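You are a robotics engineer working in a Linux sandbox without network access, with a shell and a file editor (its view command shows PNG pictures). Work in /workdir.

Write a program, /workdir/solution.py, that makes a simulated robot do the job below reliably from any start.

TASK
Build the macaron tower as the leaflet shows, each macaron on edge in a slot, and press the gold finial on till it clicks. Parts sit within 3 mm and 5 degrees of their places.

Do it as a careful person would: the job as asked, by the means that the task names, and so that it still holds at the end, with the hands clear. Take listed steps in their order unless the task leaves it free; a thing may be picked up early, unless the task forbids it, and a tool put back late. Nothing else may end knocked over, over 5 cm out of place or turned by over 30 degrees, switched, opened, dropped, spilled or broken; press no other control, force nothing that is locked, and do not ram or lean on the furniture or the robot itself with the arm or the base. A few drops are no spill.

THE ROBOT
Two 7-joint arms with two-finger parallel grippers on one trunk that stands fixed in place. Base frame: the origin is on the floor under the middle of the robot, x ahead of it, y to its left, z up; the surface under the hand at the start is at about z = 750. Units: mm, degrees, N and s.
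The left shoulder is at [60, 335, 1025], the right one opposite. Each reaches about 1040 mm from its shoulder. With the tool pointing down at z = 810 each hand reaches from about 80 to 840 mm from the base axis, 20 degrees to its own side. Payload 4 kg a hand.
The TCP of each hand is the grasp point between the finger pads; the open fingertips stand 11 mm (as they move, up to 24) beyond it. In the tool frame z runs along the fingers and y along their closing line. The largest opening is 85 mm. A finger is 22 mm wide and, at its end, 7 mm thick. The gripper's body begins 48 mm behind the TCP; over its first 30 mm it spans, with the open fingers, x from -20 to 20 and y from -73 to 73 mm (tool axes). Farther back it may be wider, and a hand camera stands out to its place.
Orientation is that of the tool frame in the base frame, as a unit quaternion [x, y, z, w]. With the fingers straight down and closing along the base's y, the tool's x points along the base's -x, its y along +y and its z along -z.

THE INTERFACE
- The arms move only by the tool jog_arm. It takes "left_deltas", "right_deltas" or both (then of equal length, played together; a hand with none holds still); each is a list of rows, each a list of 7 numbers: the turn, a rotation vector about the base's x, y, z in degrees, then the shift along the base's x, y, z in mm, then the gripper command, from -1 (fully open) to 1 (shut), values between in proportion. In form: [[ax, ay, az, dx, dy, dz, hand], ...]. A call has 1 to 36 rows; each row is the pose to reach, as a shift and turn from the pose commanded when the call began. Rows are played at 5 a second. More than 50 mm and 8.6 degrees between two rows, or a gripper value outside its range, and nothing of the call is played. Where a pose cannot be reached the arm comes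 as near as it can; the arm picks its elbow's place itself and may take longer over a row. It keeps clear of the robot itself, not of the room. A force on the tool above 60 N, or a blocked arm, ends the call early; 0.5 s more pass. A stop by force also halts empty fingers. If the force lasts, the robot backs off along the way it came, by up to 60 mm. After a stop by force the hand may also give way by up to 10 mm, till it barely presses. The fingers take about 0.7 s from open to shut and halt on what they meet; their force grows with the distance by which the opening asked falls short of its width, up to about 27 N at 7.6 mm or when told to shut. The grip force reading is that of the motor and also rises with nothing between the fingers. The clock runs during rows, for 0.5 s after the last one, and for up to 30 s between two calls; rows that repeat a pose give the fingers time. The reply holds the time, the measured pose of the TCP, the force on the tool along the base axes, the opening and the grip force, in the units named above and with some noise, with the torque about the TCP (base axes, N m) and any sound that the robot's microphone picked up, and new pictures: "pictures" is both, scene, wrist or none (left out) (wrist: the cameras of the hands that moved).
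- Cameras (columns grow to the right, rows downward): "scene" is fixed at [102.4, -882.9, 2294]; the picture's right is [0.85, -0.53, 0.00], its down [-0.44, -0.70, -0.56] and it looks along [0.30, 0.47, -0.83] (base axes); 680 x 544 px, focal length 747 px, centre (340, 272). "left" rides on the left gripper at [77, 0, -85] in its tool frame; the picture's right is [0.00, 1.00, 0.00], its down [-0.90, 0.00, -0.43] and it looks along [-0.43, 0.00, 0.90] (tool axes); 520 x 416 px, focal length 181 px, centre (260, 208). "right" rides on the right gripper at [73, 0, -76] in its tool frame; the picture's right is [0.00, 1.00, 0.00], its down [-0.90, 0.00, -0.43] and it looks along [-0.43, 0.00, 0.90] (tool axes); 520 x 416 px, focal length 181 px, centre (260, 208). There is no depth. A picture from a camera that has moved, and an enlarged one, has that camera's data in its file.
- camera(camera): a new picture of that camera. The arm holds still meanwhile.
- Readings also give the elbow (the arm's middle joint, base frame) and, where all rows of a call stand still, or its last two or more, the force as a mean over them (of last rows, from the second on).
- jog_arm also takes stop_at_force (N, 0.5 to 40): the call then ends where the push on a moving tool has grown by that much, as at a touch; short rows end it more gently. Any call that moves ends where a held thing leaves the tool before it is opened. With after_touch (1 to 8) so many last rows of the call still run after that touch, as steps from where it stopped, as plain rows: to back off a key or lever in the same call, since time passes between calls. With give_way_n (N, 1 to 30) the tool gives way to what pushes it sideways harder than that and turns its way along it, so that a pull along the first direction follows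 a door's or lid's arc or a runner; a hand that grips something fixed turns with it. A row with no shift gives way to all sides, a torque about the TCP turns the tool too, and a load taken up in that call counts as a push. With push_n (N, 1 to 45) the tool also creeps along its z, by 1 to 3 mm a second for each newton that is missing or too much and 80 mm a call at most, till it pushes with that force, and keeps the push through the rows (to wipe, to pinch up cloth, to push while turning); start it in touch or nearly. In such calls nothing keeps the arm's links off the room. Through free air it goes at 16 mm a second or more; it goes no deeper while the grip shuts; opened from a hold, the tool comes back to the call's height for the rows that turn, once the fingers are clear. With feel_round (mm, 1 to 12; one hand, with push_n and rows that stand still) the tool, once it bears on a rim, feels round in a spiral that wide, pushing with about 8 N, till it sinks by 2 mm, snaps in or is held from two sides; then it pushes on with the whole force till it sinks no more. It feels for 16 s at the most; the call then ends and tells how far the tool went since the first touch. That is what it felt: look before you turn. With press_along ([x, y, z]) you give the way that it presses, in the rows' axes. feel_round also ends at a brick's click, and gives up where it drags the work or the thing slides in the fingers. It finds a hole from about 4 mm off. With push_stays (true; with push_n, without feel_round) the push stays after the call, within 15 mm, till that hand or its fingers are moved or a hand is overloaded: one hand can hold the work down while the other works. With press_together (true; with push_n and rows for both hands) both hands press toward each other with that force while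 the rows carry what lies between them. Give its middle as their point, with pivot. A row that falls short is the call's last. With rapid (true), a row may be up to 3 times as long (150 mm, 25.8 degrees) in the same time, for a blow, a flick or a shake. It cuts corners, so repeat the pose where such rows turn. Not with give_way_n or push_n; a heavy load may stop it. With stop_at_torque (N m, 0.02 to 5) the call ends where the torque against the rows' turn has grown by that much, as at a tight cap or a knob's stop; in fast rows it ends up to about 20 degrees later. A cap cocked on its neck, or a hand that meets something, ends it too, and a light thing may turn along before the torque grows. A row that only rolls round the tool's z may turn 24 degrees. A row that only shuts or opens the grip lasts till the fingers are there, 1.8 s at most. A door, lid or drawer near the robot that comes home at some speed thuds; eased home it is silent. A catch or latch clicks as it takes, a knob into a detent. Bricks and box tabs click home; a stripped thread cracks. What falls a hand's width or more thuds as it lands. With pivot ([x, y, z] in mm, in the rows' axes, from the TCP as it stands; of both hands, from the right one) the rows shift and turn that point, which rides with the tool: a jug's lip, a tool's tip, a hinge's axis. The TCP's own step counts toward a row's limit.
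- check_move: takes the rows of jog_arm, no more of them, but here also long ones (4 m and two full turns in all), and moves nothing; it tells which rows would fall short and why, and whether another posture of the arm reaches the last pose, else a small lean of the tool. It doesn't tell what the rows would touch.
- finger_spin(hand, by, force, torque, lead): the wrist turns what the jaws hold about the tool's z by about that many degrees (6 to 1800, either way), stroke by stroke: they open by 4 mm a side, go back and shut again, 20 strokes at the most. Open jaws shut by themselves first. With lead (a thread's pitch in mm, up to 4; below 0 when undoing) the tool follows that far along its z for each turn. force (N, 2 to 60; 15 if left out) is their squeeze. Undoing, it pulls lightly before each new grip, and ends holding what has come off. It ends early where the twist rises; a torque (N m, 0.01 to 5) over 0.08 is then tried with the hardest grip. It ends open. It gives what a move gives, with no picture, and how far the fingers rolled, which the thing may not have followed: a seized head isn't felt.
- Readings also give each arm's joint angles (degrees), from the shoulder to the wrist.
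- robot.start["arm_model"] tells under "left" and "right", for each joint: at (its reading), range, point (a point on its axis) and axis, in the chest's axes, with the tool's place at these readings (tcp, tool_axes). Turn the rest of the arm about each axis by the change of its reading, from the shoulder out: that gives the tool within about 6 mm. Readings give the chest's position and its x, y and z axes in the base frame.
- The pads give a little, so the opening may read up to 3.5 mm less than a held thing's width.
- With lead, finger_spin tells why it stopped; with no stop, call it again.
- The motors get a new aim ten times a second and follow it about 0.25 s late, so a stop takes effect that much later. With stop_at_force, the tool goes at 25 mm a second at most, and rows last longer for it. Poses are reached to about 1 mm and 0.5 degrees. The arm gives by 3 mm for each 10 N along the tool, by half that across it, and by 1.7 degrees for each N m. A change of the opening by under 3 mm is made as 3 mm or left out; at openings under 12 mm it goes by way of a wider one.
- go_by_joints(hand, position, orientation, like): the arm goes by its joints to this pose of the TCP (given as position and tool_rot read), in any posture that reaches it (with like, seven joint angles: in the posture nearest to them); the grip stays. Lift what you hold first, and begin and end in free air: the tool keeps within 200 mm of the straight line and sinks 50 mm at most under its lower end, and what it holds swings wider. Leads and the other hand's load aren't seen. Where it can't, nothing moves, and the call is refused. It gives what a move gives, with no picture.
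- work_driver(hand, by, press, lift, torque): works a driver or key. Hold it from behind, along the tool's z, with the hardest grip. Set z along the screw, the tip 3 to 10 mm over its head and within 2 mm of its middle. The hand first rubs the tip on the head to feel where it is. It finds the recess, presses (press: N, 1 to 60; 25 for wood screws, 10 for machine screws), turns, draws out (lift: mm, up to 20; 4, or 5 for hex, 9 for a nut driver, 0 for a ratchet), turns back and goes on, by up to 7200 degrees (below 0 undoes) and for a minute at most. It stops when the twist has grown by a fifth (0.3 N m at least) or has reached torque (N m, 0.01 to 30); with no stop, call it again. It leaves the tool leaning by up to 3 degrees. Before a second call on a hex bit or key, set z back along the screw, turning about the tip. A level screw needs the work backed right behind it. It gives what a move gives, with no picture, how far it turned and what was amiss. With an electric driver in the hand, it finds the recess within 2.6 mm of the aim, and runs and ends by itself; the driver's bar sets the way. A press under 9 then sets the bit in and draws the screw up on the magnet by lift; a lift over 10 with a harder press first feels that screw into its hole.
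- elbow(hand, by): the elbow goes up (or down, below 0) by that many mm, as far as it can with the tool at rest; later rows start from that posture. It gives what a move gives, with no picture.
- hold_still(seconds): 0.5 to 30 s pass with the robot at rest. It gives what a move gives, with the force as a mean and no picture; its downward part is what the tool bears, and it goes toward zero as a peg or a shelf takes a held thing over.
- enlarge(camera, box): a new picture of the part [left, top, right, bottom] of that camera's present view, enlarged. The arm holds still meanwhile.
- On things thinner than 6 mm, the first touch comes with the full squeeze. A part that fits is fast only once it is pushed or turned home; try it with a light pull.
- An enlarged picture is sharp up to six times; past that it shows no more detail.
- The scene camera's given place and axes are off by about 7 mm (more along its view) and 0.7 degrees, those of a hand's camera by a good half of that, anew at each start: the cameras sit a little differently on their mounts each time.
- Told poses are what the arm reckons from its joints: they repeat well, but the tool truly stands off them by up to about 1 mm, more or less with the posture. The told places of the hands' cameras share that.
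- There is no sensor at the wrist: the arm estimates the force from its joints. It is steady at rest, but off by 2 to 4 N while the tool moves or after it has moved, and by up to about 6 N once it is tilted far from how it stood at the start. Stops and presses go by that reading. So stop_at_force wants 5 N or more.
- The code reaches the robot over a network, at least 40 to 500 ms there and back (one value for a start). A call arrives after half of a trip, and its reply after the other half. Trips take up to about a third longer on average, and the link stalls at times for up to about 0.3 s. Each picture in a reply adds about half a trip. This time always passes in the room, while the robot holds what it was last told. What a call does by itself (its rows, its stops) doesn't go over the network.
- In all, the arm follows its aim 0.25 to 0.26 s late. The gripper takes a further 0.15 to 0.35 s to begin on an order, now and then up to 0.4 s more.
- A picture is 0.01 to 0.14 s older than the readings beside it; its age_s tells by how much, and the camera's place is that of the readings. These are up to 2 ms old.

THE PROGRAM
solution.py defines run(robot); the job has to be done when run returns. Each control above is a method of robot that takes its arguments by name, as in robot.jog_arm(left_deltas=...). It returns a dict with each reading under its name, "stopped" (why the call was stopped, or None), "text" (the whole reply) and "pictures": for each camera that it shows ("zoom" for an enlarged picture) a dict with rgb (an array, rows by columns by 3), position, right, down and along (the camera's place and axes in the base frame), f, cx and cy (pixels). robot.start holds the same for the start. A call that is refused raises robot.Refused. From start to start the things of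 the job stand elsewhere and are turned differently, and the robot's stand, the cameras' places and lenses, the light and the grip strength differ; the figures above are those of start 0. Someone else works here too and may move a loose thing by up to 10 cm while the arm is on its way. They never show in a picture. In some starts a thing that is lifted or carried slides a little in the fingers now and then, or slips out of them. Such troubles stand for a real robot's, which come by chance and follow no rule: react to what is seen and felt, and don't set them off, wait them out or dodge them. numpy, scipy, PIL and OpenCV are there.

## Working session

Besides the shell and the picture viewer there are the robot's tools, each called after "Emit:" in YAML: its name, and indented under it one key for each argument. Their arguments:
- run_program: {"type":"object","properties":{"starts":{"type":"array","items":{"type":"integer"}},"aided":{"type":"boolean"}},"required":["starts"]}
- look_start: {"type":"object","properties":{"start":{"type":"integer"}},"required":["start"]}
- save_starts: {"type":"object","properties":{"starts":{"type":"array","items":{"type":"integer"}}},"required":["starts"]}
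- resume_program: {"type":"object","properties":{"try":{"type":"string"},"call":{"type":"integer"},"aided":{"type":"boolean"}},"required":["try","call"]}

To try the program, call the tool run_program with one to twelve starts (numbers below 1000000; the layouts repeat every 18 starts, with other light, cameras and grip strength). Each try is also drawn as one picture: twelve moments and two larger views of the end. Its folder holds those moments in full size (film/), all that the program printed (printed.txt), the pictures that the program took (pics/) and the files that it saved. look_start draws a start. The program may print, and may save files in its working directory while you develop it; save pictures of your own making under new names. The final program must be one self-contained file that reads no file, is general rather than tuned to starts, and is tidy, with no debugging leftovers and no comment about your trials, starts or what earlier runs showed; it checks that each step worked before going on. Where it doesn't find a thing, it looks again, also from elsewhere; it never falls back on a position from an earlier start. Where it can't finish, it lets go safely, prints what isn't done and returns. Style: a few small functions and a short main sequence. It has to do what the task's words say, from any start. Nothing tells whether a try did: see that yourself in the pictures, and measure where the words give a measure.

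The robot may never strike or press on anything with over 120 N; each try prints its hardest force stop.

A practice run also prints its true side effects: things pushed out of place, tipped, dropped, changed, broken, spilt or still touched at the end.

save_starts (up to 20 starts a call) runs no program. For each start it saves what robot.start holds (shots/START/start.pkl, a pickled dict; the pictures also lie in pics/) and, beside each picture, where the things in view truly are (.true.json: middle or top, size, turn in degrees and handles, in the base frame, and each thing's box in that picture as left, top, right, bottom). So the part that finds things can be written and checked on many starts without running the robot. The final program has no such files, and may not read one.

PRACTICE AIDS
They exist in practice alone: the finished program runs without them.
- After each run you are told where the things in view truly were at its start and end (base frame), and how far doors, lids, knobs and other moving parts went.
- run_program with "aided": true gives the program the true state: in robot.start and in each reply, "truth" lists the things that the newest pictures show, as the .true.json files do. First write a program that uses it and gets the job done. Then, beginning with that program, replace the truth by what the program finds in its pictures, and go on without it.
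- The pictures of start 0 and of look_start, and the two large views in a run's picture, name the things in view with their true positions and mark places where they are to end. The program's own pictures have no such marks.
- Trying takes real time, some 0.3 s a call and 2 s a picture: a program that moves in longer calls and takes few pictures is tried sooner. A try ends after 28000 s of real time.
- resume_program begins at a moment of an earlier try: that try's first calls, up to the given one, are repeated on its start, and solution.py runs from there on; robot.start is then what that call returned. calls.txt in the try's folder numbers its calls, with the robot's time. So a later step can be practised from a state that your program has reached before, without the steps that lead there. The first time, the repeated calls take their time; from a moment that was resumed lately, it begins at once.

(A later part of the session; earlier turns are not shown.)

```bash
cd /workdir && cat src/e_plan.py
```

```text
# ---------------------------------------------------------------- planning

SLACK, DEEPEST = 14, 10  # how much wider than a part the fingers open, and how far at most they reach past its grip point


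class Relief:
    """The height of everything on the table, to the millimetre. The wall and the leaflet lie beyond the outermost parts."""
    CORNER = np.array([100, -900])

    def __init__(self, parts, racks):
        self.heights = np.full((1200, 1800), TABLE, np.float32)
        bodies = [body for part in parts for body in part.bodies()]
        far, left = self.cells(np.maximum(np.vstack(bodies).max(0) + 20, [920, 515, 0]))
        for part in parts:
            for slot in slot_frames(part.kind):
                bodies += [apply(part.pose @ slot, box(*sides)) for sides in SLOT_WALLS]
        bodies += [outline + (WALL + 2) * Z for outline in racks]
        for body in sorted(bodies, key=lambda points: points[:, 2].max()):
            cv2.fillConvexPoly(self.heights, cv2.convexHull(self.cells(body)[:, ::-1].copy()), float(body[:, 2].max()))
        self.heights = maximum_filter(self.heights, 5)
        self.heights[far:], self.heights[:, left:] = 2000, 2000

    def cells(self, points):
        return np.int32(np.clip(np.rint(points[..., :2] - self.CORNER), 0, np.array(self.heights.shape) - 1))

    def headroom(self, poses, width):
        """How far the hand, opening from this width, could sink from each pose before it touches something."""
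        boxes = zip(hand_boxes(width + 9, width + SLACK), [4, 4, 8, 8, 16, 16, 22, 18, 36])
        hand = np.vstack([box(*sides, spacing) for sides, spacing in boxes])
        points = hand @ np.swapaxes(poses[..., :3, :3], -1, -2) + poses[..., None, :3, 3]
        return np.min(points[..., 2] - self.heights[tuple(np.moveaxis(self.cells(points), -1, 0))], -1)

    def free_spot(self, radius):
        """The clear spot nearest to where both hands work with ease."""
        spots = box((400, 700), (-420, 420), (TABLE, TABLE), 10)
        room = cv2.distanceTransform(np.uint8(self.heights < TABLE + 1), cv2.DIST_L2, 3)[tuple(self.cells(spots).T)]
        return spots[np.argmin(np.linalg.norm(spots[:, :2] - [450, 0], axis=1) + 20 * np.maximum(radius - room, 0))]


@dataclass
class Plan:
    cost: float
    arm: Arm = None
    part: Part = None
    grasp: np.ndarray = None  # the tool in the part's frame
    width: float = 0
    seat: int = 0


def grasps(part):
    """Ways to take a part, the better sort first: tool poses in its frame, with the fingertips at its axis, and the width."""
    kind, spins = part.kind, turn(Z, np.arange(0, 360, 5))
    across = (spins[::2, None] @ turn(Y, np.arange(0, 360, 5))).reshape(-1, 4, 4), kind.grip, kind.width
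    endwise = np.r_[spins @ turn(X, 90), spins @ turn(X, -90)], 0 if kind in MACARONS else kind.length / 2, kind.length
    sorts = [across, endwise] if kind not in MACARONS else [endwise, across] if abs(part.pose[2, 2]) > .4 else [endwise]
    for turns, middle, width in sorts:
        rise = (part.pose @ turns)[:, 2]
        usable = (abs(rise[:, 1]) < min(abs(rise[:, 1]).min() + .06, .6)) & (rise[:, 2] < -.45)
        yield shift(middle * Z) @ turns[usable] @ shift(-finger_tip(width) * Z), width


def effort(arm, tools):
    """The strain of working at these poses and of backing away from them, plus a dislike for leaning."""
    lean = np.degrees(np.arccos(np.clip(-tools[..., 2, 2], -1, 1)))
    steepest = np.where(tools[..., 2, 3] > TABLE + 90, 42, 65)  # a hand that leans far judges the tower's pegs badly
    return arm.strain(tools) + .3 * arm.strain(shift(60 * Z) @ tools) + np.where(lean < steepest, (lean / 65) ** 2, np.inf)


def depth_left(relief, tools, width):
    """How much farther along its axis the open hand could go."""
    return (relief.headroom(tools, width) - 1.5) / np.maximum(-tools[..., 2, 2], .5)


def plan_move(arm, part, goals, relief):
    """The best grasp with which this arm can take the part and put it into one of the goal poses."""
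    least = -2 if part.kind in MACARONS else 3.5
    for rank, (ways, width) in enumerate(grasps(part)):
        costs = effort(arm, part.pose @ ways) + rank + 2 * seen_end_on(part.kind, ways)
        ways, costs = ways[np.isfinite(costs)], costs[np.isfinite(costs)]
        depths = np.minimum(depth_left(relief, part.pose @ ways, width), DEEPEST)
        ways, costs, depths = ways[depths > least], costs[depths > least], depths[depths > least]
        costs = costs[:, None] + effort(arm, goals @ ways[:, None]) + .15 * (DEEPEST - depths[:, None])
        order = np.argsort(costs, axis=None)[:min(np.isfinite(costs).sum(), 3000)]
        for first in range(0, len(order), 250):
            way, goal = np.unravel_index(order[first:first + 250], costs.shape)
            depth = np.minimum(depths[way], depth_left(relief, shift(part.kind.drop * Z) @ goals[goal] @ ways[way], width))
            total = np.where(depth > least, costs[way, goal] + .15 * (depths[way] - depth), np.inf)
            best = total.argmin()
            if np.isfinite(total[best]):
                return Plan(total[best], arm, part, ways[way[best]] @ shift(depth[best] * Z), width)
    return Plan(np.inf)


def plan_delivery(arm, goals, relief):
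    """The index of the goal pose that this arm best gives the part it holds, or None."""
    tools = goals @ inverse(arm.held.pose)
    costs = effort(arm, tools)
    shortfall = np.maximum(-relief.headroom(tools, arm.gap), 0)
    costs = np.where(shortfall < arm.held.kind.drop + 2, costs + .5 * shortfall, np.inf)
    return costs.argmin() if np.isfinite(costs.min()) else None
```

```bash
cd /workdir && cat src/f_job.py
```

```text
# ---------------------------------------------------------------- finding the parts

LOOKOUTS = [(540, 100, -90), (540, 370, -90), (600, -20, 0), (640, 330, 0), (430, 200, -140)]  # x, y outward, heading
CALIBRATION = [(-100, 15, 12, (45, 0, 160)), (100, 15, 12, (45, 0, 160)), (0, 30, 0, (20, 0, 160)),
               (0, 5, 0, (45, 90, 190)), (0, 5, 0, (45, -90, 190)), (0, 5, 0, (35, 0, 95))]  # heading, tilt, lean, base in the tool frame


class Job:
    """What is known of the table."""

    def __init__(self, robot):
        self.arms = [Arm(robot, "left"), Arm(robot, "right")]
        self.refusal = robot.Refused
        self.tower, self.loose, self.racks = [], [], []
        self.finished = False

    def top_plate(self):
        return [part for part in self.tower if part.kind.slots][-1]

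    def part_in(self, seat):
        """The part of the tower that sits in this seat of the top plate, or None."""
        place = (self.top_plate().pose @ seat)[:3, 3]
        return next((part for part in self.tower if np.linalg.norm(part.pose[:3, 3] - place) < 9), None)

    def to_do(self):
        """The kinds of the parts that the tower still lacks, in the leaflet's order."""
        kinds = list(LEAFLET)
        for part in self.tower:
            kinds.remove(part.kind)
        return kinds

    def relief(self):
        return Relief(self.tower + self.loose, self.racks)

    def safe_height(self):
        return max([TABLE + 70] + [part.bodies()[-1][:, 2].max() for part in self.tower]) + 115

    def missing(self, kind):
        return self.to_do().count(kind) > sum(part.kind is kind for part in self.loose)

    def park(self, arm):
        pose = pointing(arm.mirror * [370, 370, TABLE + 330], 0)
        if np.linalg.norm(offset(arm.pose, pose)) > 10:
            arm.travel(pose, self.safe_height())

    def go(self, arm, pose):
        self.park(next(other for other in self.arms if other is not arm))
        arm.travel(arm.within_reach(pose), self.safe_height())


def find_plate(arm, wide, kind, height, leeway=1, headings=None, aslant=False):
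    spot = likeliest_ring(wide, kind, height)
    guesses = [Part(kind, shift(spot) @ turn(Z, heading)) for heading in headings or range(0, 360 // len(kind.slots), 10)]
    part, share = locate(arm.look_at(guesses[0]), guesses, (10, 10, leeway, .1, .1, 15), aslant)
    return part if share > .55 else None


def identify(job, arm, wide, colour, point, aslant):
    """The part that shows as a blob of this colour at this point, or None."""
    camera, guesses = wide.pose[:3, 3], []
    in_rack = any(cv2.pointPolygonTest(np.float32(outline[:, :2]), tuple(point[:2]), True) > -15 for outline in job.racks)
    for kind in {kind for kind in LEAFLET if kind.colour == colour}:
        for tilt, height in kind.stances:
            height += RACK * in_rack * (kind in MACARONS)
            spot = camera + (point - camera) * (TABLE + height - camera[2]) / (point[2] - camera[2])
            for heading in range(0, 180 if kind in MACARONS else 360, 45) if tilt else [0]:
                guesses.append(Part(kind, resting(kind, (tilt, height), spot, heading)))
    view = arm.look_at(guesses[0])
    part, share = locate(view, guesses, AT_REST, aslant)
    return part if share > .5 and stands_out(view, part) else None


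def take_stock(job, arm, aslant):
    """Adds what the arm's camera shows to the loose parts."""
    def known():
        return np.array([part.grip_point() for part in job.tower + job.loose])
    wide = arm.look()
    job.racks += find_racks(wide)
    for kind in (LARGE, SMALL):
        part = job.missing(kind) and find_plate(arm, wide, kind, TABLE + kind.stances[0][1] - kind.grip, aslant=aslant)
        if part:
            job.loose.append(part)
    for colour in ("purple", "teal", "white", "gold"):
        for point in blobs(wide, colour)[:10]:
            apart = np.linalg.norm(wide.project(known()) - wide.project(point), axis=1) * wide.depth(known()) / wide.focal
            if apart.min() > 20 and any(job.missing(kind) for kind in LEAFLET if kind.colour == colour):
                part = identify(job, arm, wide, colour, point, aslant)
                if part and job.missing(part.kind) and np.linalg.norm(known() - part.grip_point(), axis=1).min() > 22:
                    job.loose.append(part)


def survey(job):
    """Finds the loose parts afresh. If the first lookouts don't show them all, it searches from more, and for tumbled ones too."""
    job.loose, job.racks = [], []
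    for lookouts, aslant in (LOOKOUTS[:2], False), (LOOKOUTS, True):
        for arm in job.arms:
            for x, y, heading in lookouts:
                if not aslant or any(job.missing(kind) for kind in LEAFLET):
                    job.go(arm, pointing(arm.mirror * [x, y, TABLE + 320], heading * arm.mirror[1]))
                    take_stock(job, arm, aslant)


def find_base(job, arm):
    """Takes the table's colour as grey, then finds the base, with its x at the slot that faces the robot."""
    for x, y, heading in LOOKOUTS:
        job.go(arm, pointing(arm.mirror * [x, y - 60, TABLE + 320], heading * arm.mirror[1]))
        arm.grey = np.ones(3, np.float32)
        wide = arm.look()
        pixels = wide.project(box((400, 850), (-400, 400), (TABLE, TABLE), 10))
        columns, rows = np.int32(pixels[wide.sample("clear", pixels) > .5]).T
        arm.grey = np.median(wide.rgb[rows, columns], 0)
        base = find_plate(arm, arm.view(arm.picture), BASE, TABLE + BASE.stances[0][1] - BASE.grip, 20)
        if base:
            return Part(BASE, min(base.pose @ look_alikes(BASE), key=lambda pose: pose[0, 0]))
    raise Trouble("the base is not to be seen")


def calibrate(job, arm):
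    """Works out how the camera sits on the hand by looking at the base from several sides. Gives the base."""
    base, sights = find_base(job, arm), []
    middle = resting(BASE, BASE.stances[0], base.pose[:3, 3], 0)[:3, 3]
    bearing = twist(X, (middle - arm.shoulder) * [1, 1, 0], Z)
    for heading, tilt, lean, seen_at in CALIBRATION:
        attitude = turn(Z, bearing) @ turn(Y, -tilt) @ pointing([0, 0, 0], heading * arm.mirror[1], lean)
        job.go(arm, shift(middle) @ attitude @ shift(-np.array(seen_at)))
        found = find_plate(arm, arm.look(), BASE, middle[2], 20)
        if not found or np.linalg.norm(found.pose[:2, 3] - base.pose[:2, 3]) > 30:
            raise Trouble("the base is no longer where it was")
        view = arm.look_at(found)
        matched = match(view, BASE, found.pose, 2)
        sights.append((view, view.pose, shift(middle) @ turn(Z, twist(X, found.pose[:3, 0], Z)), [column[matched[0][:, 2] == 0] for column in matched]))

    def errors(by):
        for view, mount, _, _ in sights:
            view.pose = mount @ nudged(np.eye(4), by[:6])
        return np.concatenate([misses(view, shift(by[6:]) @ pose, matched) for view, _, pose, matched in sights])
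    by = np.zeros(9)
    for tolerance in (10, 3, 1):
        by = solve(errors, by, (20, 20, 20, 3, 3, 3, 30, 30, .01), tolerance)
    if np.mean(abs(errors(by)) < 1.5) < .8:
        raise Trouble("the views of the base don't agree")
    arm.eye = arm.eye @ nudged(np.eye(4), by[:6])
    arm.look()
    pose = frame(base.pose[:3, :3], middle + by[6:])
    return Part(BASE, fit(arm.look_at(Part(BASE, pose)), BASE, pose, (1, 1, .1, .1, .1, 5))[0])


def seats_for(job, kind):
    """Where parts of this kind belong, in the frame of the top plate. The tiers' first slots line up with the base's."""
    top = job.top_plate()
    if kind in MACARONS:
        return slot_frames(top.kind) @ shift(SEAT * Z) @ turn(X, 90)
    if kind.slots:
        return [shift(STOREY * Z) @ turn(Z, twist(top.pose[:3, 0], job.tower[0].pose[:3, 0], Z))]
    return [shift(HUB * Z)]


def free_seats(job, kind):
    return [seat for seat in seats_for(job, kind) if not job.part_in(seat)]


def check_seat(job, arm, kind, seat):
    """Adds a part to the tower if the arm's last picture shows it well set in this seat; tells whether it does."""
    goal = job.top_plate().pose @ seat
    pose, share = fit(arm.look_at(Part(kind, goal)), kind, goal, JUST_SET)
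    well_set = share > .4 and np.linalg.norm((pose - goal)[:3, 3]) < 5 and dot(pose[:3, 2], goal[:3, 2]) > np.cos(np.radians(6))
    if well_set:
        job.tower.append(Part(kind, goal @ turn(Z, twist(goal[:3, 0], pose[:3, 0], Z) if kind.slots else 0)))
    return well_set


def review_tower(job):
    """Looks whether the next part has come to sit in its seat after all, and whether a macaron has left one."""
    middle = job.top_plate().pose[:3, 3]
    arm = job.arms[int(middle[1] < 0)]
    job.go(arm, pointing([*middle[:2], middle[2] + 220], 0))
    arm.look()
    for kind in job.to_do()[:1]:
        for seat in free_seats(job, kind):
            check_seat(job, arm, kind, seat)
    check_tower(job, arm)
    for part in filter(None, map(job.part_in, seats_for(job, PURPLE))):
        if fit(arm.look_at(part), part.kind, part.pose, JUST_SET)[1] < .25:
            job.tower.remove(part)


def check_tower(job, arm):
    """Measures the top plate anew and lets the rest of the tower follow it; tells whether it was where expected."""
    top, wide = job.top_plate(), arm.look()
    laden = replace(top.kind, slots=[part and part.kind for part in map(job.part_in, seats_for(job, PURPLE))])
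    pose, share = fit(arm.look_at(top), laden, top.pose, (3, 3, .3, .1, .1, 2))
    if share < .42:
        heading = twist(X, top.pose[:3, 0], Z)
        found = find_plate(arm, wide, laden, top.pose[2, 3], headings=[heading + by for by in range(-32, 33, 8)])
        if not found:
            raise Trouble("the tower is not where it was")
        pose = found.pose
    moved, slid = pose @ inverse(top.pose), shift((pose - top.pose)[:3, 3])
    for level, part in enumerate(job.tower):
        part.pose = (moved if share < .42 or level >= job.tower.index(top) else slid) @ part.pose
    return share >= .42


# ---------------------------------------------------------------- moving the parts

ASIDES = np.r_[[[0, 0, 0]], circle(2, 0, 4), circle(3.3, 0, 8)[1::2]]  # where to try when a part does not go in


def table_poses(job, kind, stance):
    """Poses at a free spot from which a part is easily taken again."""
    spot = job.relief().free_spot(70 + kind.ring / 2)
    return np.vstack([resting(kind, stance, spot, heading) @ look_alikes(kind)[::1 if kind.slots else 2] for heading in range(120, 241, 20)])


def choose(job, kind, seats):
    """Shares the parts out among the seats and plans the easiest move; failing that, a move to a better spot."""
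    relief, parts = job.relief(), [part for part in job.loose if part.kind is kind]
    def best(part, goals):
        return min((plan_move(arm, part, goals, relief) for arm in job.arms), key=lambda plan: plan.cost)
    plans = [[best(part, job.top_plate().pose @ seat @ look_alikes(kind)) for seat in seats] for part in parts]
    costs = np.reshape([[min(plan.cost, 1e3) for plan in row] for row in plans], (len(parts), len(seats)))
    costs[[np.linalg.norm((part.pose - job.tower[0].pose)[:2, 3]) < BASE.ring for part in parts]] -= 1e4  # in the way
    for row, seat in sorted(zip(*linear_sum_assignment(costs)), key=lambda pair: costs[pair]):
        if np.isfinite(plans[row][seat].cost):
            plans[row][seat].seat = seat
            return plans[row][seat]
    for stance in kind.stances:
        for part in parts:
            plan = best(part, table_poses(job, kind, stance))
            if np.isfinite(plan.cost):
                return plan
    raise Trouble(f"no {kind.name} is in sight and within reach")


def lower(arm, tool, force=8):
    """Feels its way down to a tool pose; gives how far above it the hand was stopped."""
    if not arm.jog(shift(17 * Z) @ tool, stop_at_force=9):
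        arm.jog(tool, step=2, stop_at_force=force)
    return arm.pose[2, 3] - tool[2, 3]


def pick(job, plan):
    arm, kind = plan.arm, plan.part.kind
    job.go(arm, shift(20 * Z) @ plan.part.pose @ plan.grasp @ shift((-110 if kind.slots else -55) * Z))
    arm.fingers(plan.width + SLACK)
    arm.look()
    part, share = locate(arm.look_at(plan.part), [plan.part], aslant=True)
    if share < .5:
        raise Trouble(f"the {kind.name} is not where it was")
    tool = part.pose @ plan.grasp
    arm.jog(shift(40 * Z) @ tool)
    if lower(arm, tool) > 2.5:
        raise Trouble(f"the fingers met something on the way to the {kind.name}")
    if not arm.grip(kind, plan.width):
        arm.fingers(plan.width + SLACK)
        raise Trouble(f"the fingers missed the {kind.name}")
    job.loose.remove(plan.part)
    arm.held = Part(kind, inverse(arm.pose) @ part.pose)
    arm.jog(shift(45 * Z) @ arm.pose, step=12)
    arm.check_grip()


def let_go(arm):
    arm.held = None
    arm.fingers(arm.gap + SLACK - 2)
    arm.jog(shift(45 * Z) @ arm.pose, step=12)


def put_on_table(job, arm):
    """Sets the held part down at a free spot: in a stance that suits it, or else as it hangs in the fingers."""
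    kind, relief = arm.held.kind, job.relief()
    for stance in kind.stances:
        goals = table_poses(job, kind, stance)
        index = plan_delivery(arm, goals, relief)
        if index is not None:
            goal = goals[index]
            break
    else:
        hanging = Part(kind, pointing(goals[0, :3, 3], 0) @ arm.held.pose)
        goal = shift((TABLE - np.vstack(hanging.bodies())[:, 2].min()) * Z) @ hanging.pose
    job.go(arm, shift(60 * Z) @ goal @ inverse(arm.held.pose))
    arm.check_grip()
    lower(arm, goal @ inverse(arm.held.pose))
    let_go(arm)
    job.loose.append(Part(kind, goal))


def tower_outlook(job, tool, kind):
    """A pose, turned like this one, from which the camera sees the top plate past a held part."""
    pose = frame(tool[:3, :3], job.top_plate().pose[:3, 3]) @ shift([-125, 0, -180] if kind.slots else [-45, 0, -150])
    return shift(max(tool[2, 3] + 50 - pose[2, 3], 0) * Z) @ pose


def press_home(job):
    """Presses the finial down with the shut fingertips until it clicks."""
    top = apply(job.top_plate().pose, (HUB + FINIAL.grip + FINIAL.width / 2) * Z)
    tools = [pointing(top, heading, lean) @ shift([min(lean, 9), 0, -finger_tip(0)])
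             for heading in range(-90, 91, 15) for lean in (0, 10, 20, 30, 40)]
    arm, tool = min(((arm, tool) for arm in job.arms for tool in tools), key=lambda pair: effort(*pair))
    job.go(arm, shift(35 * Z) @ tool)
    arm.fingers(0)
    if abs(lower(arm, shift(-8 * Z) @ tool) - 9) > 6:
        raise Trouble("the finial is not where it was")
    for force in (18, 26, 34, 42):
        if not any(arm.clicked for arm in job.arms):
            arm.stay(8, push_n=force, press_along=[0, 0, -1])
    arm.jog(shift(45 * Z) @ arm.pose)
    if not any(arm.clicked for arm in job.arms):
        raise Trouble("the finial did not click")
    job.finished = True


def put_on_tower(job, arm, seat):
    """Sets the held part into a seat; tells whether the arm could do so the way it holds the part."""
    kind = arm.held.kind
    index = plan_delivery(arm, job.top_plate().pose @ seat @ look_alikes(kind), job.relief())
    if index is None:
        return False
    def tool():
        return job.top_plate().pose @ seat @ look_alikes(kind)[index] @ inverse(arm.held.pose)
    job.go(arm, tower_outlook(job, tool(), kind))
    if not check_tower(job, arm):
        return put_on_tower(job, arm, seat)
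    arm.check_grip()
    arm.jog(arm.within_reach(shift((50 if kind in MACARONS else 28) * Z) @ tool()))
    for aside in ASIDES:
        arm.jog(shift(28 * Z) @ tool())
        arm.check_grip()
        spare = np.clip(1.5 - job.relief().headroom(tool(), arm.gap), 1, kind.drop + 2) if kind.drop else -.5
        if lower(arm, shift(aside + spare * Z) @ tool(), 8 if kind in MACARONS else 14) < 3:
            outlook = tower_outlook(job, arm.pose, PURPLE)
            let_go(arm)
            arm.jog(arm.within_reach(shift(30 * Z) @ outlook))
            arm.look()
            if not check_seat(job, arm, kind, seat):
                raise Trouble(f"the {kind.name} is not in its place")
            return True
        arm.jog(shift(20 * Z) @ arm.pose)
    return False


def add_part(job, kind):
    """Fills a free seat with a part of this kind, if need be by way of the table and a new grip."""
    seats = free_seats(job, kind)
    for _ in range(4):
        plan = choose(job, kind, seats)
        pick(job, plan)
        if put_on_tower(job, plan.arm, seats[plan.seat]):
            return
        put_on_table(job, plan.arm)
    raise Trouble(f"the {kind.name} does not go in")


def next_step(job):
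    if job.to_do():
        add_part(job, job.to_do()[0])
    else:
        press_home(job)


def empty_hands(job):
    for arm in job.arms:
        if arm.held:
            put_on_table(job, arm)
        elif arm.squeeze > 1 and arm.opening:
            let_go(arm)


def persist(job, step, *arguments):
    """Does a step. After a mishap it puts down what it holds, looks at everything again and starts the step over."""
    for attempt in range(7):
        try:
            if attempt and step is next_step:
                empty_hands(job)
                review_tower(job)
                survey(job)
            return step(job, *arguments)
        except (Trouble, job.refusal) as trouble:
            print(f"Trying again: {trouble}.")
            reason = trouble
    raise Trouble(reason)


def run(robot):
    job = Job(robot)
    try:
        for arm in job.arms:
            job.tower = [persist(job, calibrate, arm)]
        persist(job, survey)
        while not job.finished:
            persist(job, next_step)
        print("The tower is built.")
    except Trouble as trouble:
        left = [f"set the {kind.name}" for kind in job.to_do()] + ["press the finial home"]
        print(f"Stopped: {trouble}. Not done: {', '.join(left)}.")
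    try:
        persist(job, empty_hands)
        for arm in job.arms:
            persist(job, Job.park, arm)
    except Trouble as trouble:
        print(f"The hands are not clear: {trouble}.")
```

```bash
cd /workdir && cat src/c_seeing.py
```

```text
# ---------------------------------------------------------------- seeing

# A fit's leeway along and about the axes: of the tool for a held part, else of the robot's base.
AT_REST, TUMBLED = (10, 10, .1, .1, .1, 15), (10, 10, 15, 20, 20, 20)
JUST_SET, IN_HAND = (2, 2, 1, 3, 3, 4), (3, .3, 3, 1, 8, 1)


def ramp(value, low, high):
    return np.clip((value - low) / (high - low), 0, 1)


# How much a pixel looks like each thing, from its brightness and its red-blue and green-magenta tints (the table: 1, 0, 0).
LOOKS = {
    "purple": lambda light, warm, green: ramp(-green, .08, .28) * ramp(-warm, -.1, .05),
    "teal": lambda light, warm, green: ramp(-warm, .1, .4) * ramp(green, .05, .15),
    "white": lambda light, warm, green: ramp(warm * light, .04, .085) * ramp(-warm, -.36, -.22) * ramp(-abs(green), -.09, -.05),
    "gold": lambda light, warm, green: ramp(warm * np.sqrt(light), .1, .4) * ramp(green - .06 * warm, .015, .05),
    "wood": lambda light, warm, green: ramp(warm, .2, .4) * ramp(-abs(green - .03), -.11, -.05),
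    "ring": lambda light, warm, green: ramp(warm, 0, .6),
    "wall": lambda light, warm, green: 4 * np.log(light),
}


class View:
    """A hand camera's picture. The mount's error and the table's colour are taken out; hidden bodies are masked."""

    def __init__(self, picture, eye, grey, hidden):
        axes = Rotation.from_matrix(np.c_[picture["right"], picture["down"], picture["along"]]).as_matrix()
        self.pose = frame(axes, picture["position"]) @ eye
        self.focal, self.centre = picture["f"], np.array([picture["cx"], picture["cy"]])
        self.rgb = cv2.GaussianBlur(np.float32(picture["rgb"]), (0, 0), 1) / grey
        self.maps = {"clear": np.ones(self.rgb.shape[:2], np.float32)}
        for body in hidden:
            cv2.fillConvexPoly(self.maps["clear"], cv2.convexHull(np.int32(self.project(body))), 0)

    def depth(self, points):
        return np.maximum((points - self.pose[:3, 3]) @ self.pose[:3, 2], 5)

    def project(self, points):
        return self.centre + self.focal * (points - self.pose[:3, 3]) @ self.pose[:3, :2] / self.depth(points)[..., None]

    def sample(self, name, pixels):
        if name not in self.maps:
            red, green, blue = np.moveaxis(self.rgb, -1, 0)
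            light = (red + green + blue) / 3 + .05
            self.maps[name] = LOOKS[name](light, (red - blue) / light, (green - (red + blue) / 2) / light)
        return map_coordinates(self.maps[name], [pixels[..., 1] - .5, pixels[..., 0] - .5], order=1)


def silhouette(view, kind, pose):
    """Points and tangents along a part's outline as this view sees it, in the part's frame."""
    shadows = [np.float32(view.project(apply(pose, body))) for body in kind.solids]
    hulls = [cv2.convexHull(shadow, returnPoints=False)[:, 0] for shadow in shadows]
    found = []
    for body, shadow, hull in zip(kind.solids, shadows, hulls):
        loop = np.r_[hull, hull[0]]
        run = np.r_[0, np.cumsum(np.linalg.norm(np.diff(shadow[loop], axis=0), axis=1))]
        stops = np.arange(0, run[-1], 2 * view.focal / view.depth(pose[:3, 3]))
        points, ahead = (np.stack([np.interp(stops + d, run, c) for c in body[loop].T], 1) for d in (0, .1))
        for point, next_point, pixel in zip(points, ahead, view.project(apply(pose, points))):
            if all(s is shadow or cv2.pointPolygonTest(s[h], tuple(pixel), True) < -3 for s, h in zip(shadows, hulls)):
                found.append((point, unit(next_point - point)))
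    return np.array(found).reshape(-1, 2, 3).transpose(1, 0, 2)


def lines(view, kind, pose):
    """What shows where a part is: (look, pattern across the line, its half width, points, tangents) for each line."""
    if kind.slots:
        ring = circle(kind.ring, 0, 160)
        found = [("ring", "ridge", 2.6, ring, unit(np.cross(Z, ring)))]
        crests = np.vstack([np.linspace((-9, y, WALL), (9, y, WALL), 6) for y in (-16.3, 16.3)])
        filling = np.array([(-7, 0, 38.7), (0, 0, 40), (7, 0, 38.7)])
        for slot, held in zip(slot_frames(kind), kind.slots):
            *sign, points = (held.colour, "groove", 4, filling) if held else ("wall", "ridge", 1.6, crests)
            found.append((*sign, apply(slot, points), np.tile(slot[:3, 0], (len(points), 1))))
        return found
    found = [(kind.colour, "edge", .8, *silhouette(view, kind, pose))]
    if kind in MACARONS:
        filling = circle(20, 0, 72)
        facing = dot(unit(filling), unit(apply(inverse(pose), view.pose[:3, 3]) - filling)) > .35
        found.append((kind.colour, "groove", 4, filling[facing], unit(np.cross(Z, filling[facing]))))
    return found


def match(view, kind, pose, reach):
    """Searches across the part's lines. Gives their points, the pixels found, the normals (mm a pixel) and the hits."""
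    found, steps = [], np.linspace(-reach, reach, 41)
    for look, pattern, half, points, tangents in lines(view, kind, pose):
        pixels = view.project(apply(pose, points))
        normals = unit(view.project(apply(pose, points + tangents)) - pixels) @ [[0, -1], [1, 0]]
        scale = view.focal / view.depth(apply(pose, points))[:, None]
        def across(name, by):
            return view.sample(name, pixels[:, None] + ((steps + by) * scale)[..., None] * normals[:, None])
        before, middle, after = across(look, -half), across(look, 0), across(look, half)
        response = {"edge": before - after, "ridge": middle - np.maximum(before, after),
                    "groove": np.minimum(before, after) - middle}[pattern]
        best = np.argmax(response * (1 - .4 * (steps / reach) ** 2), 1)
        peak = response[np.arange(len(best)), best]
        weight = np.maximum(response - .5 * peak[:, None], 1e-9) * (abs(steps - steps[best, None]) < half + .3)
        pixels = pixels + (weight @ steps / weight.sum(1))[:, None] * scale * normals
        seen = across("clear", 0)[:, 10:31].min(1) > .5
        found.append([column[seen] for column in (points, pixels, normals / scale, peak > .12)])
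    return [np.concatenate(column) for column in zip(*found)]


def misses(view, pose, matched):
    """How far the lines' points lie off what was found, in mm."""
    points, pixels, normals, hits = matched
    return dot(view.project(apply(pose, points)) - pixels, normals)[hits]


def agreement(view, kind, pose):
    """The share of the part's lines that the picture bears out."""
    matched = match(view, kind, pose, 2)
    return np.sum(abs(misses(view, pose, matched)) < .8) / max(len(matched[0]), 30)


def solve(errors, guess, spreads, tolerance):
    """A robust Gauss-Newton step on parameters that are expected within these spreads of zero."""
    error = errors(guess)
    slopes = np.stack([(errors(guess + .01 * e) - error) / .01 for e in np.eye(len(guess))], 1)
    prior, step = 1 / np.square(spreads), np.zeros(len(guess))
    for _ in range(8):
        weighted = slopes.T / (1 + ((error + slopes @ step) / tolerance) ** 2)
        step = -np.linalg.solve(weighted @ slopes + np.diag(prior), weighted @ error + prior * guess)
    return guess + step


def fit(view, kind, pose, spreads, axes=np.eye(4)):
    """Fits a part near this pose; spreads is its leeway along and about the axes. Gives the pose and its agreement."""
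    def posed(by):
        return axes @ nudged(inverse(axes) @ pose @ shift(kind.grip * Z), by) @ shift(-kind.grip * Z)
    by = np.zeros(6)
    for reach in (9, 7, 5, 3, 2):
        matched = match(view, kind, posed(by), reach)
        by = solve(lambda b: misses(view, posed(b), matched), by, spreads, reach / 5)
    return posed(by), agreement(view, kind, posed(by))


def from_above(view, look, height, cell=2):
    """A look as a map of the level plane at this height, with the places of its cells."""
    places = np.stack(np.meshgrid(*[np.arange(*span, cell) for span in AREA], [height], indexing="ij"), -1)[:, :, 0]
    pixels = view.project(places)
    return np.float32(view.sample(look, pixels) * view.sample("clear", pixels)), places


def blobs(view, colour):
    """Places where something of this colour and about a macaron's size may be, the likeliest first."""
    chart, places = from_above(view, colour, TABLE + 28)
    chart = cv2.GaussianBlur(chart, (0, 0), 4.5) - cv2.GaussianBlur(chart, (0, 0), 14)
    peaks = (chart == maximum_filter(chart, 17)) & (chart > .2)
    return places[peaks][np.argsort(-chart[peaks])]


def find_racks(view):
    """The outlines of the wooden racks, or of as much of them as is in view."""
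    chart, places = from_above(view, "wood", TABLE + RACK)
    contours, _ = cv2.findContours(np.uint8(chart > .5), cv2.RETR_EXTERNAL, cv2.CHAIN_APPROX_SIMPLE)
    hulls = [cv2.convexHull(contour)[:, 0] for contour in contours]
    return [places[hull[:, 1], hull[:, 0]] for hull in hulls if cv2.contourArea(hull) > 1200]


def stands_out(view, part):
    """Whether the part is in full view and its colour ends at its outline."""
    outline = view.project(apply(part.pose, silhouette(view, part.kind, part.pose)[0]))
    inside, outside = (view.sample(part.kind.colour, outline + by * (outline - outline.mean(0))) for by in (-.4, .3))
    return view.sample("clear", outline).mean() > .9 and np.mean(inside - outside) > .4


def likeliest_ring(view, kind, height):
    chart, places = from_above(view, "ring", height)
    ridges = np.minimum(cv2.morphologyEx(chart, cv2.MORPH_TOPHAT, np.ones((5, 5))), .15)
    radii = 2 * np.hypot(*np.mgrid[-56:57, -56:57])
    pattern = np.exp(-((radii - kind.ring) / 3) ** 2) - .5 * np.exp(-((abs(radii - kind.ring) - 8) / 3) ** 2)
    votes = cv2.filter2D(ridges, -1, np.float32(pattern), borderType=cv2.BORDER_CONSTANT)
    return places[np.unravel_index(votes.argmax(), votes.shape)]


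def best_fit(view, guesses, spreads):
    """Fits each guessed part and gives the one that agrees best, with its share."""
    fits = [(guess.kind, *fit(view, guess.kind, guess.pose, spreads)) for guess in guesses]
    kind, pose, share = max(fits, key=lambda found: found[2])
    return Part(kind, pose), share


def in_full_view(view, part):
    return view.sample("clear", view.project(part.bodies()[0])).mean() > .9


def locate(view, guesses, leeway=AT_REST, aslant=False):
    """The best fit of a part at rest; or, where that is poor and aslant is set, of one that lies on top of something."""
    part, share = best_fit(view, guesses, leeway)
    if aslant and share < .6:
        tumbled, better = best_fit(view, guesses, TUMBLED)
        other_plate = tumbled.kind.slots and tumbled.pose[2, 2] > np.cos(np.radians(3))  # fits as well, at another height
        if better > max(share + .15, .6) and TABLE + 8 < tumbled.grip_point()[2] < TABLE + 220 \
                and in_full_view(view, tumbled) and not other_plate:
            return tumbled, better
    return part, share
```

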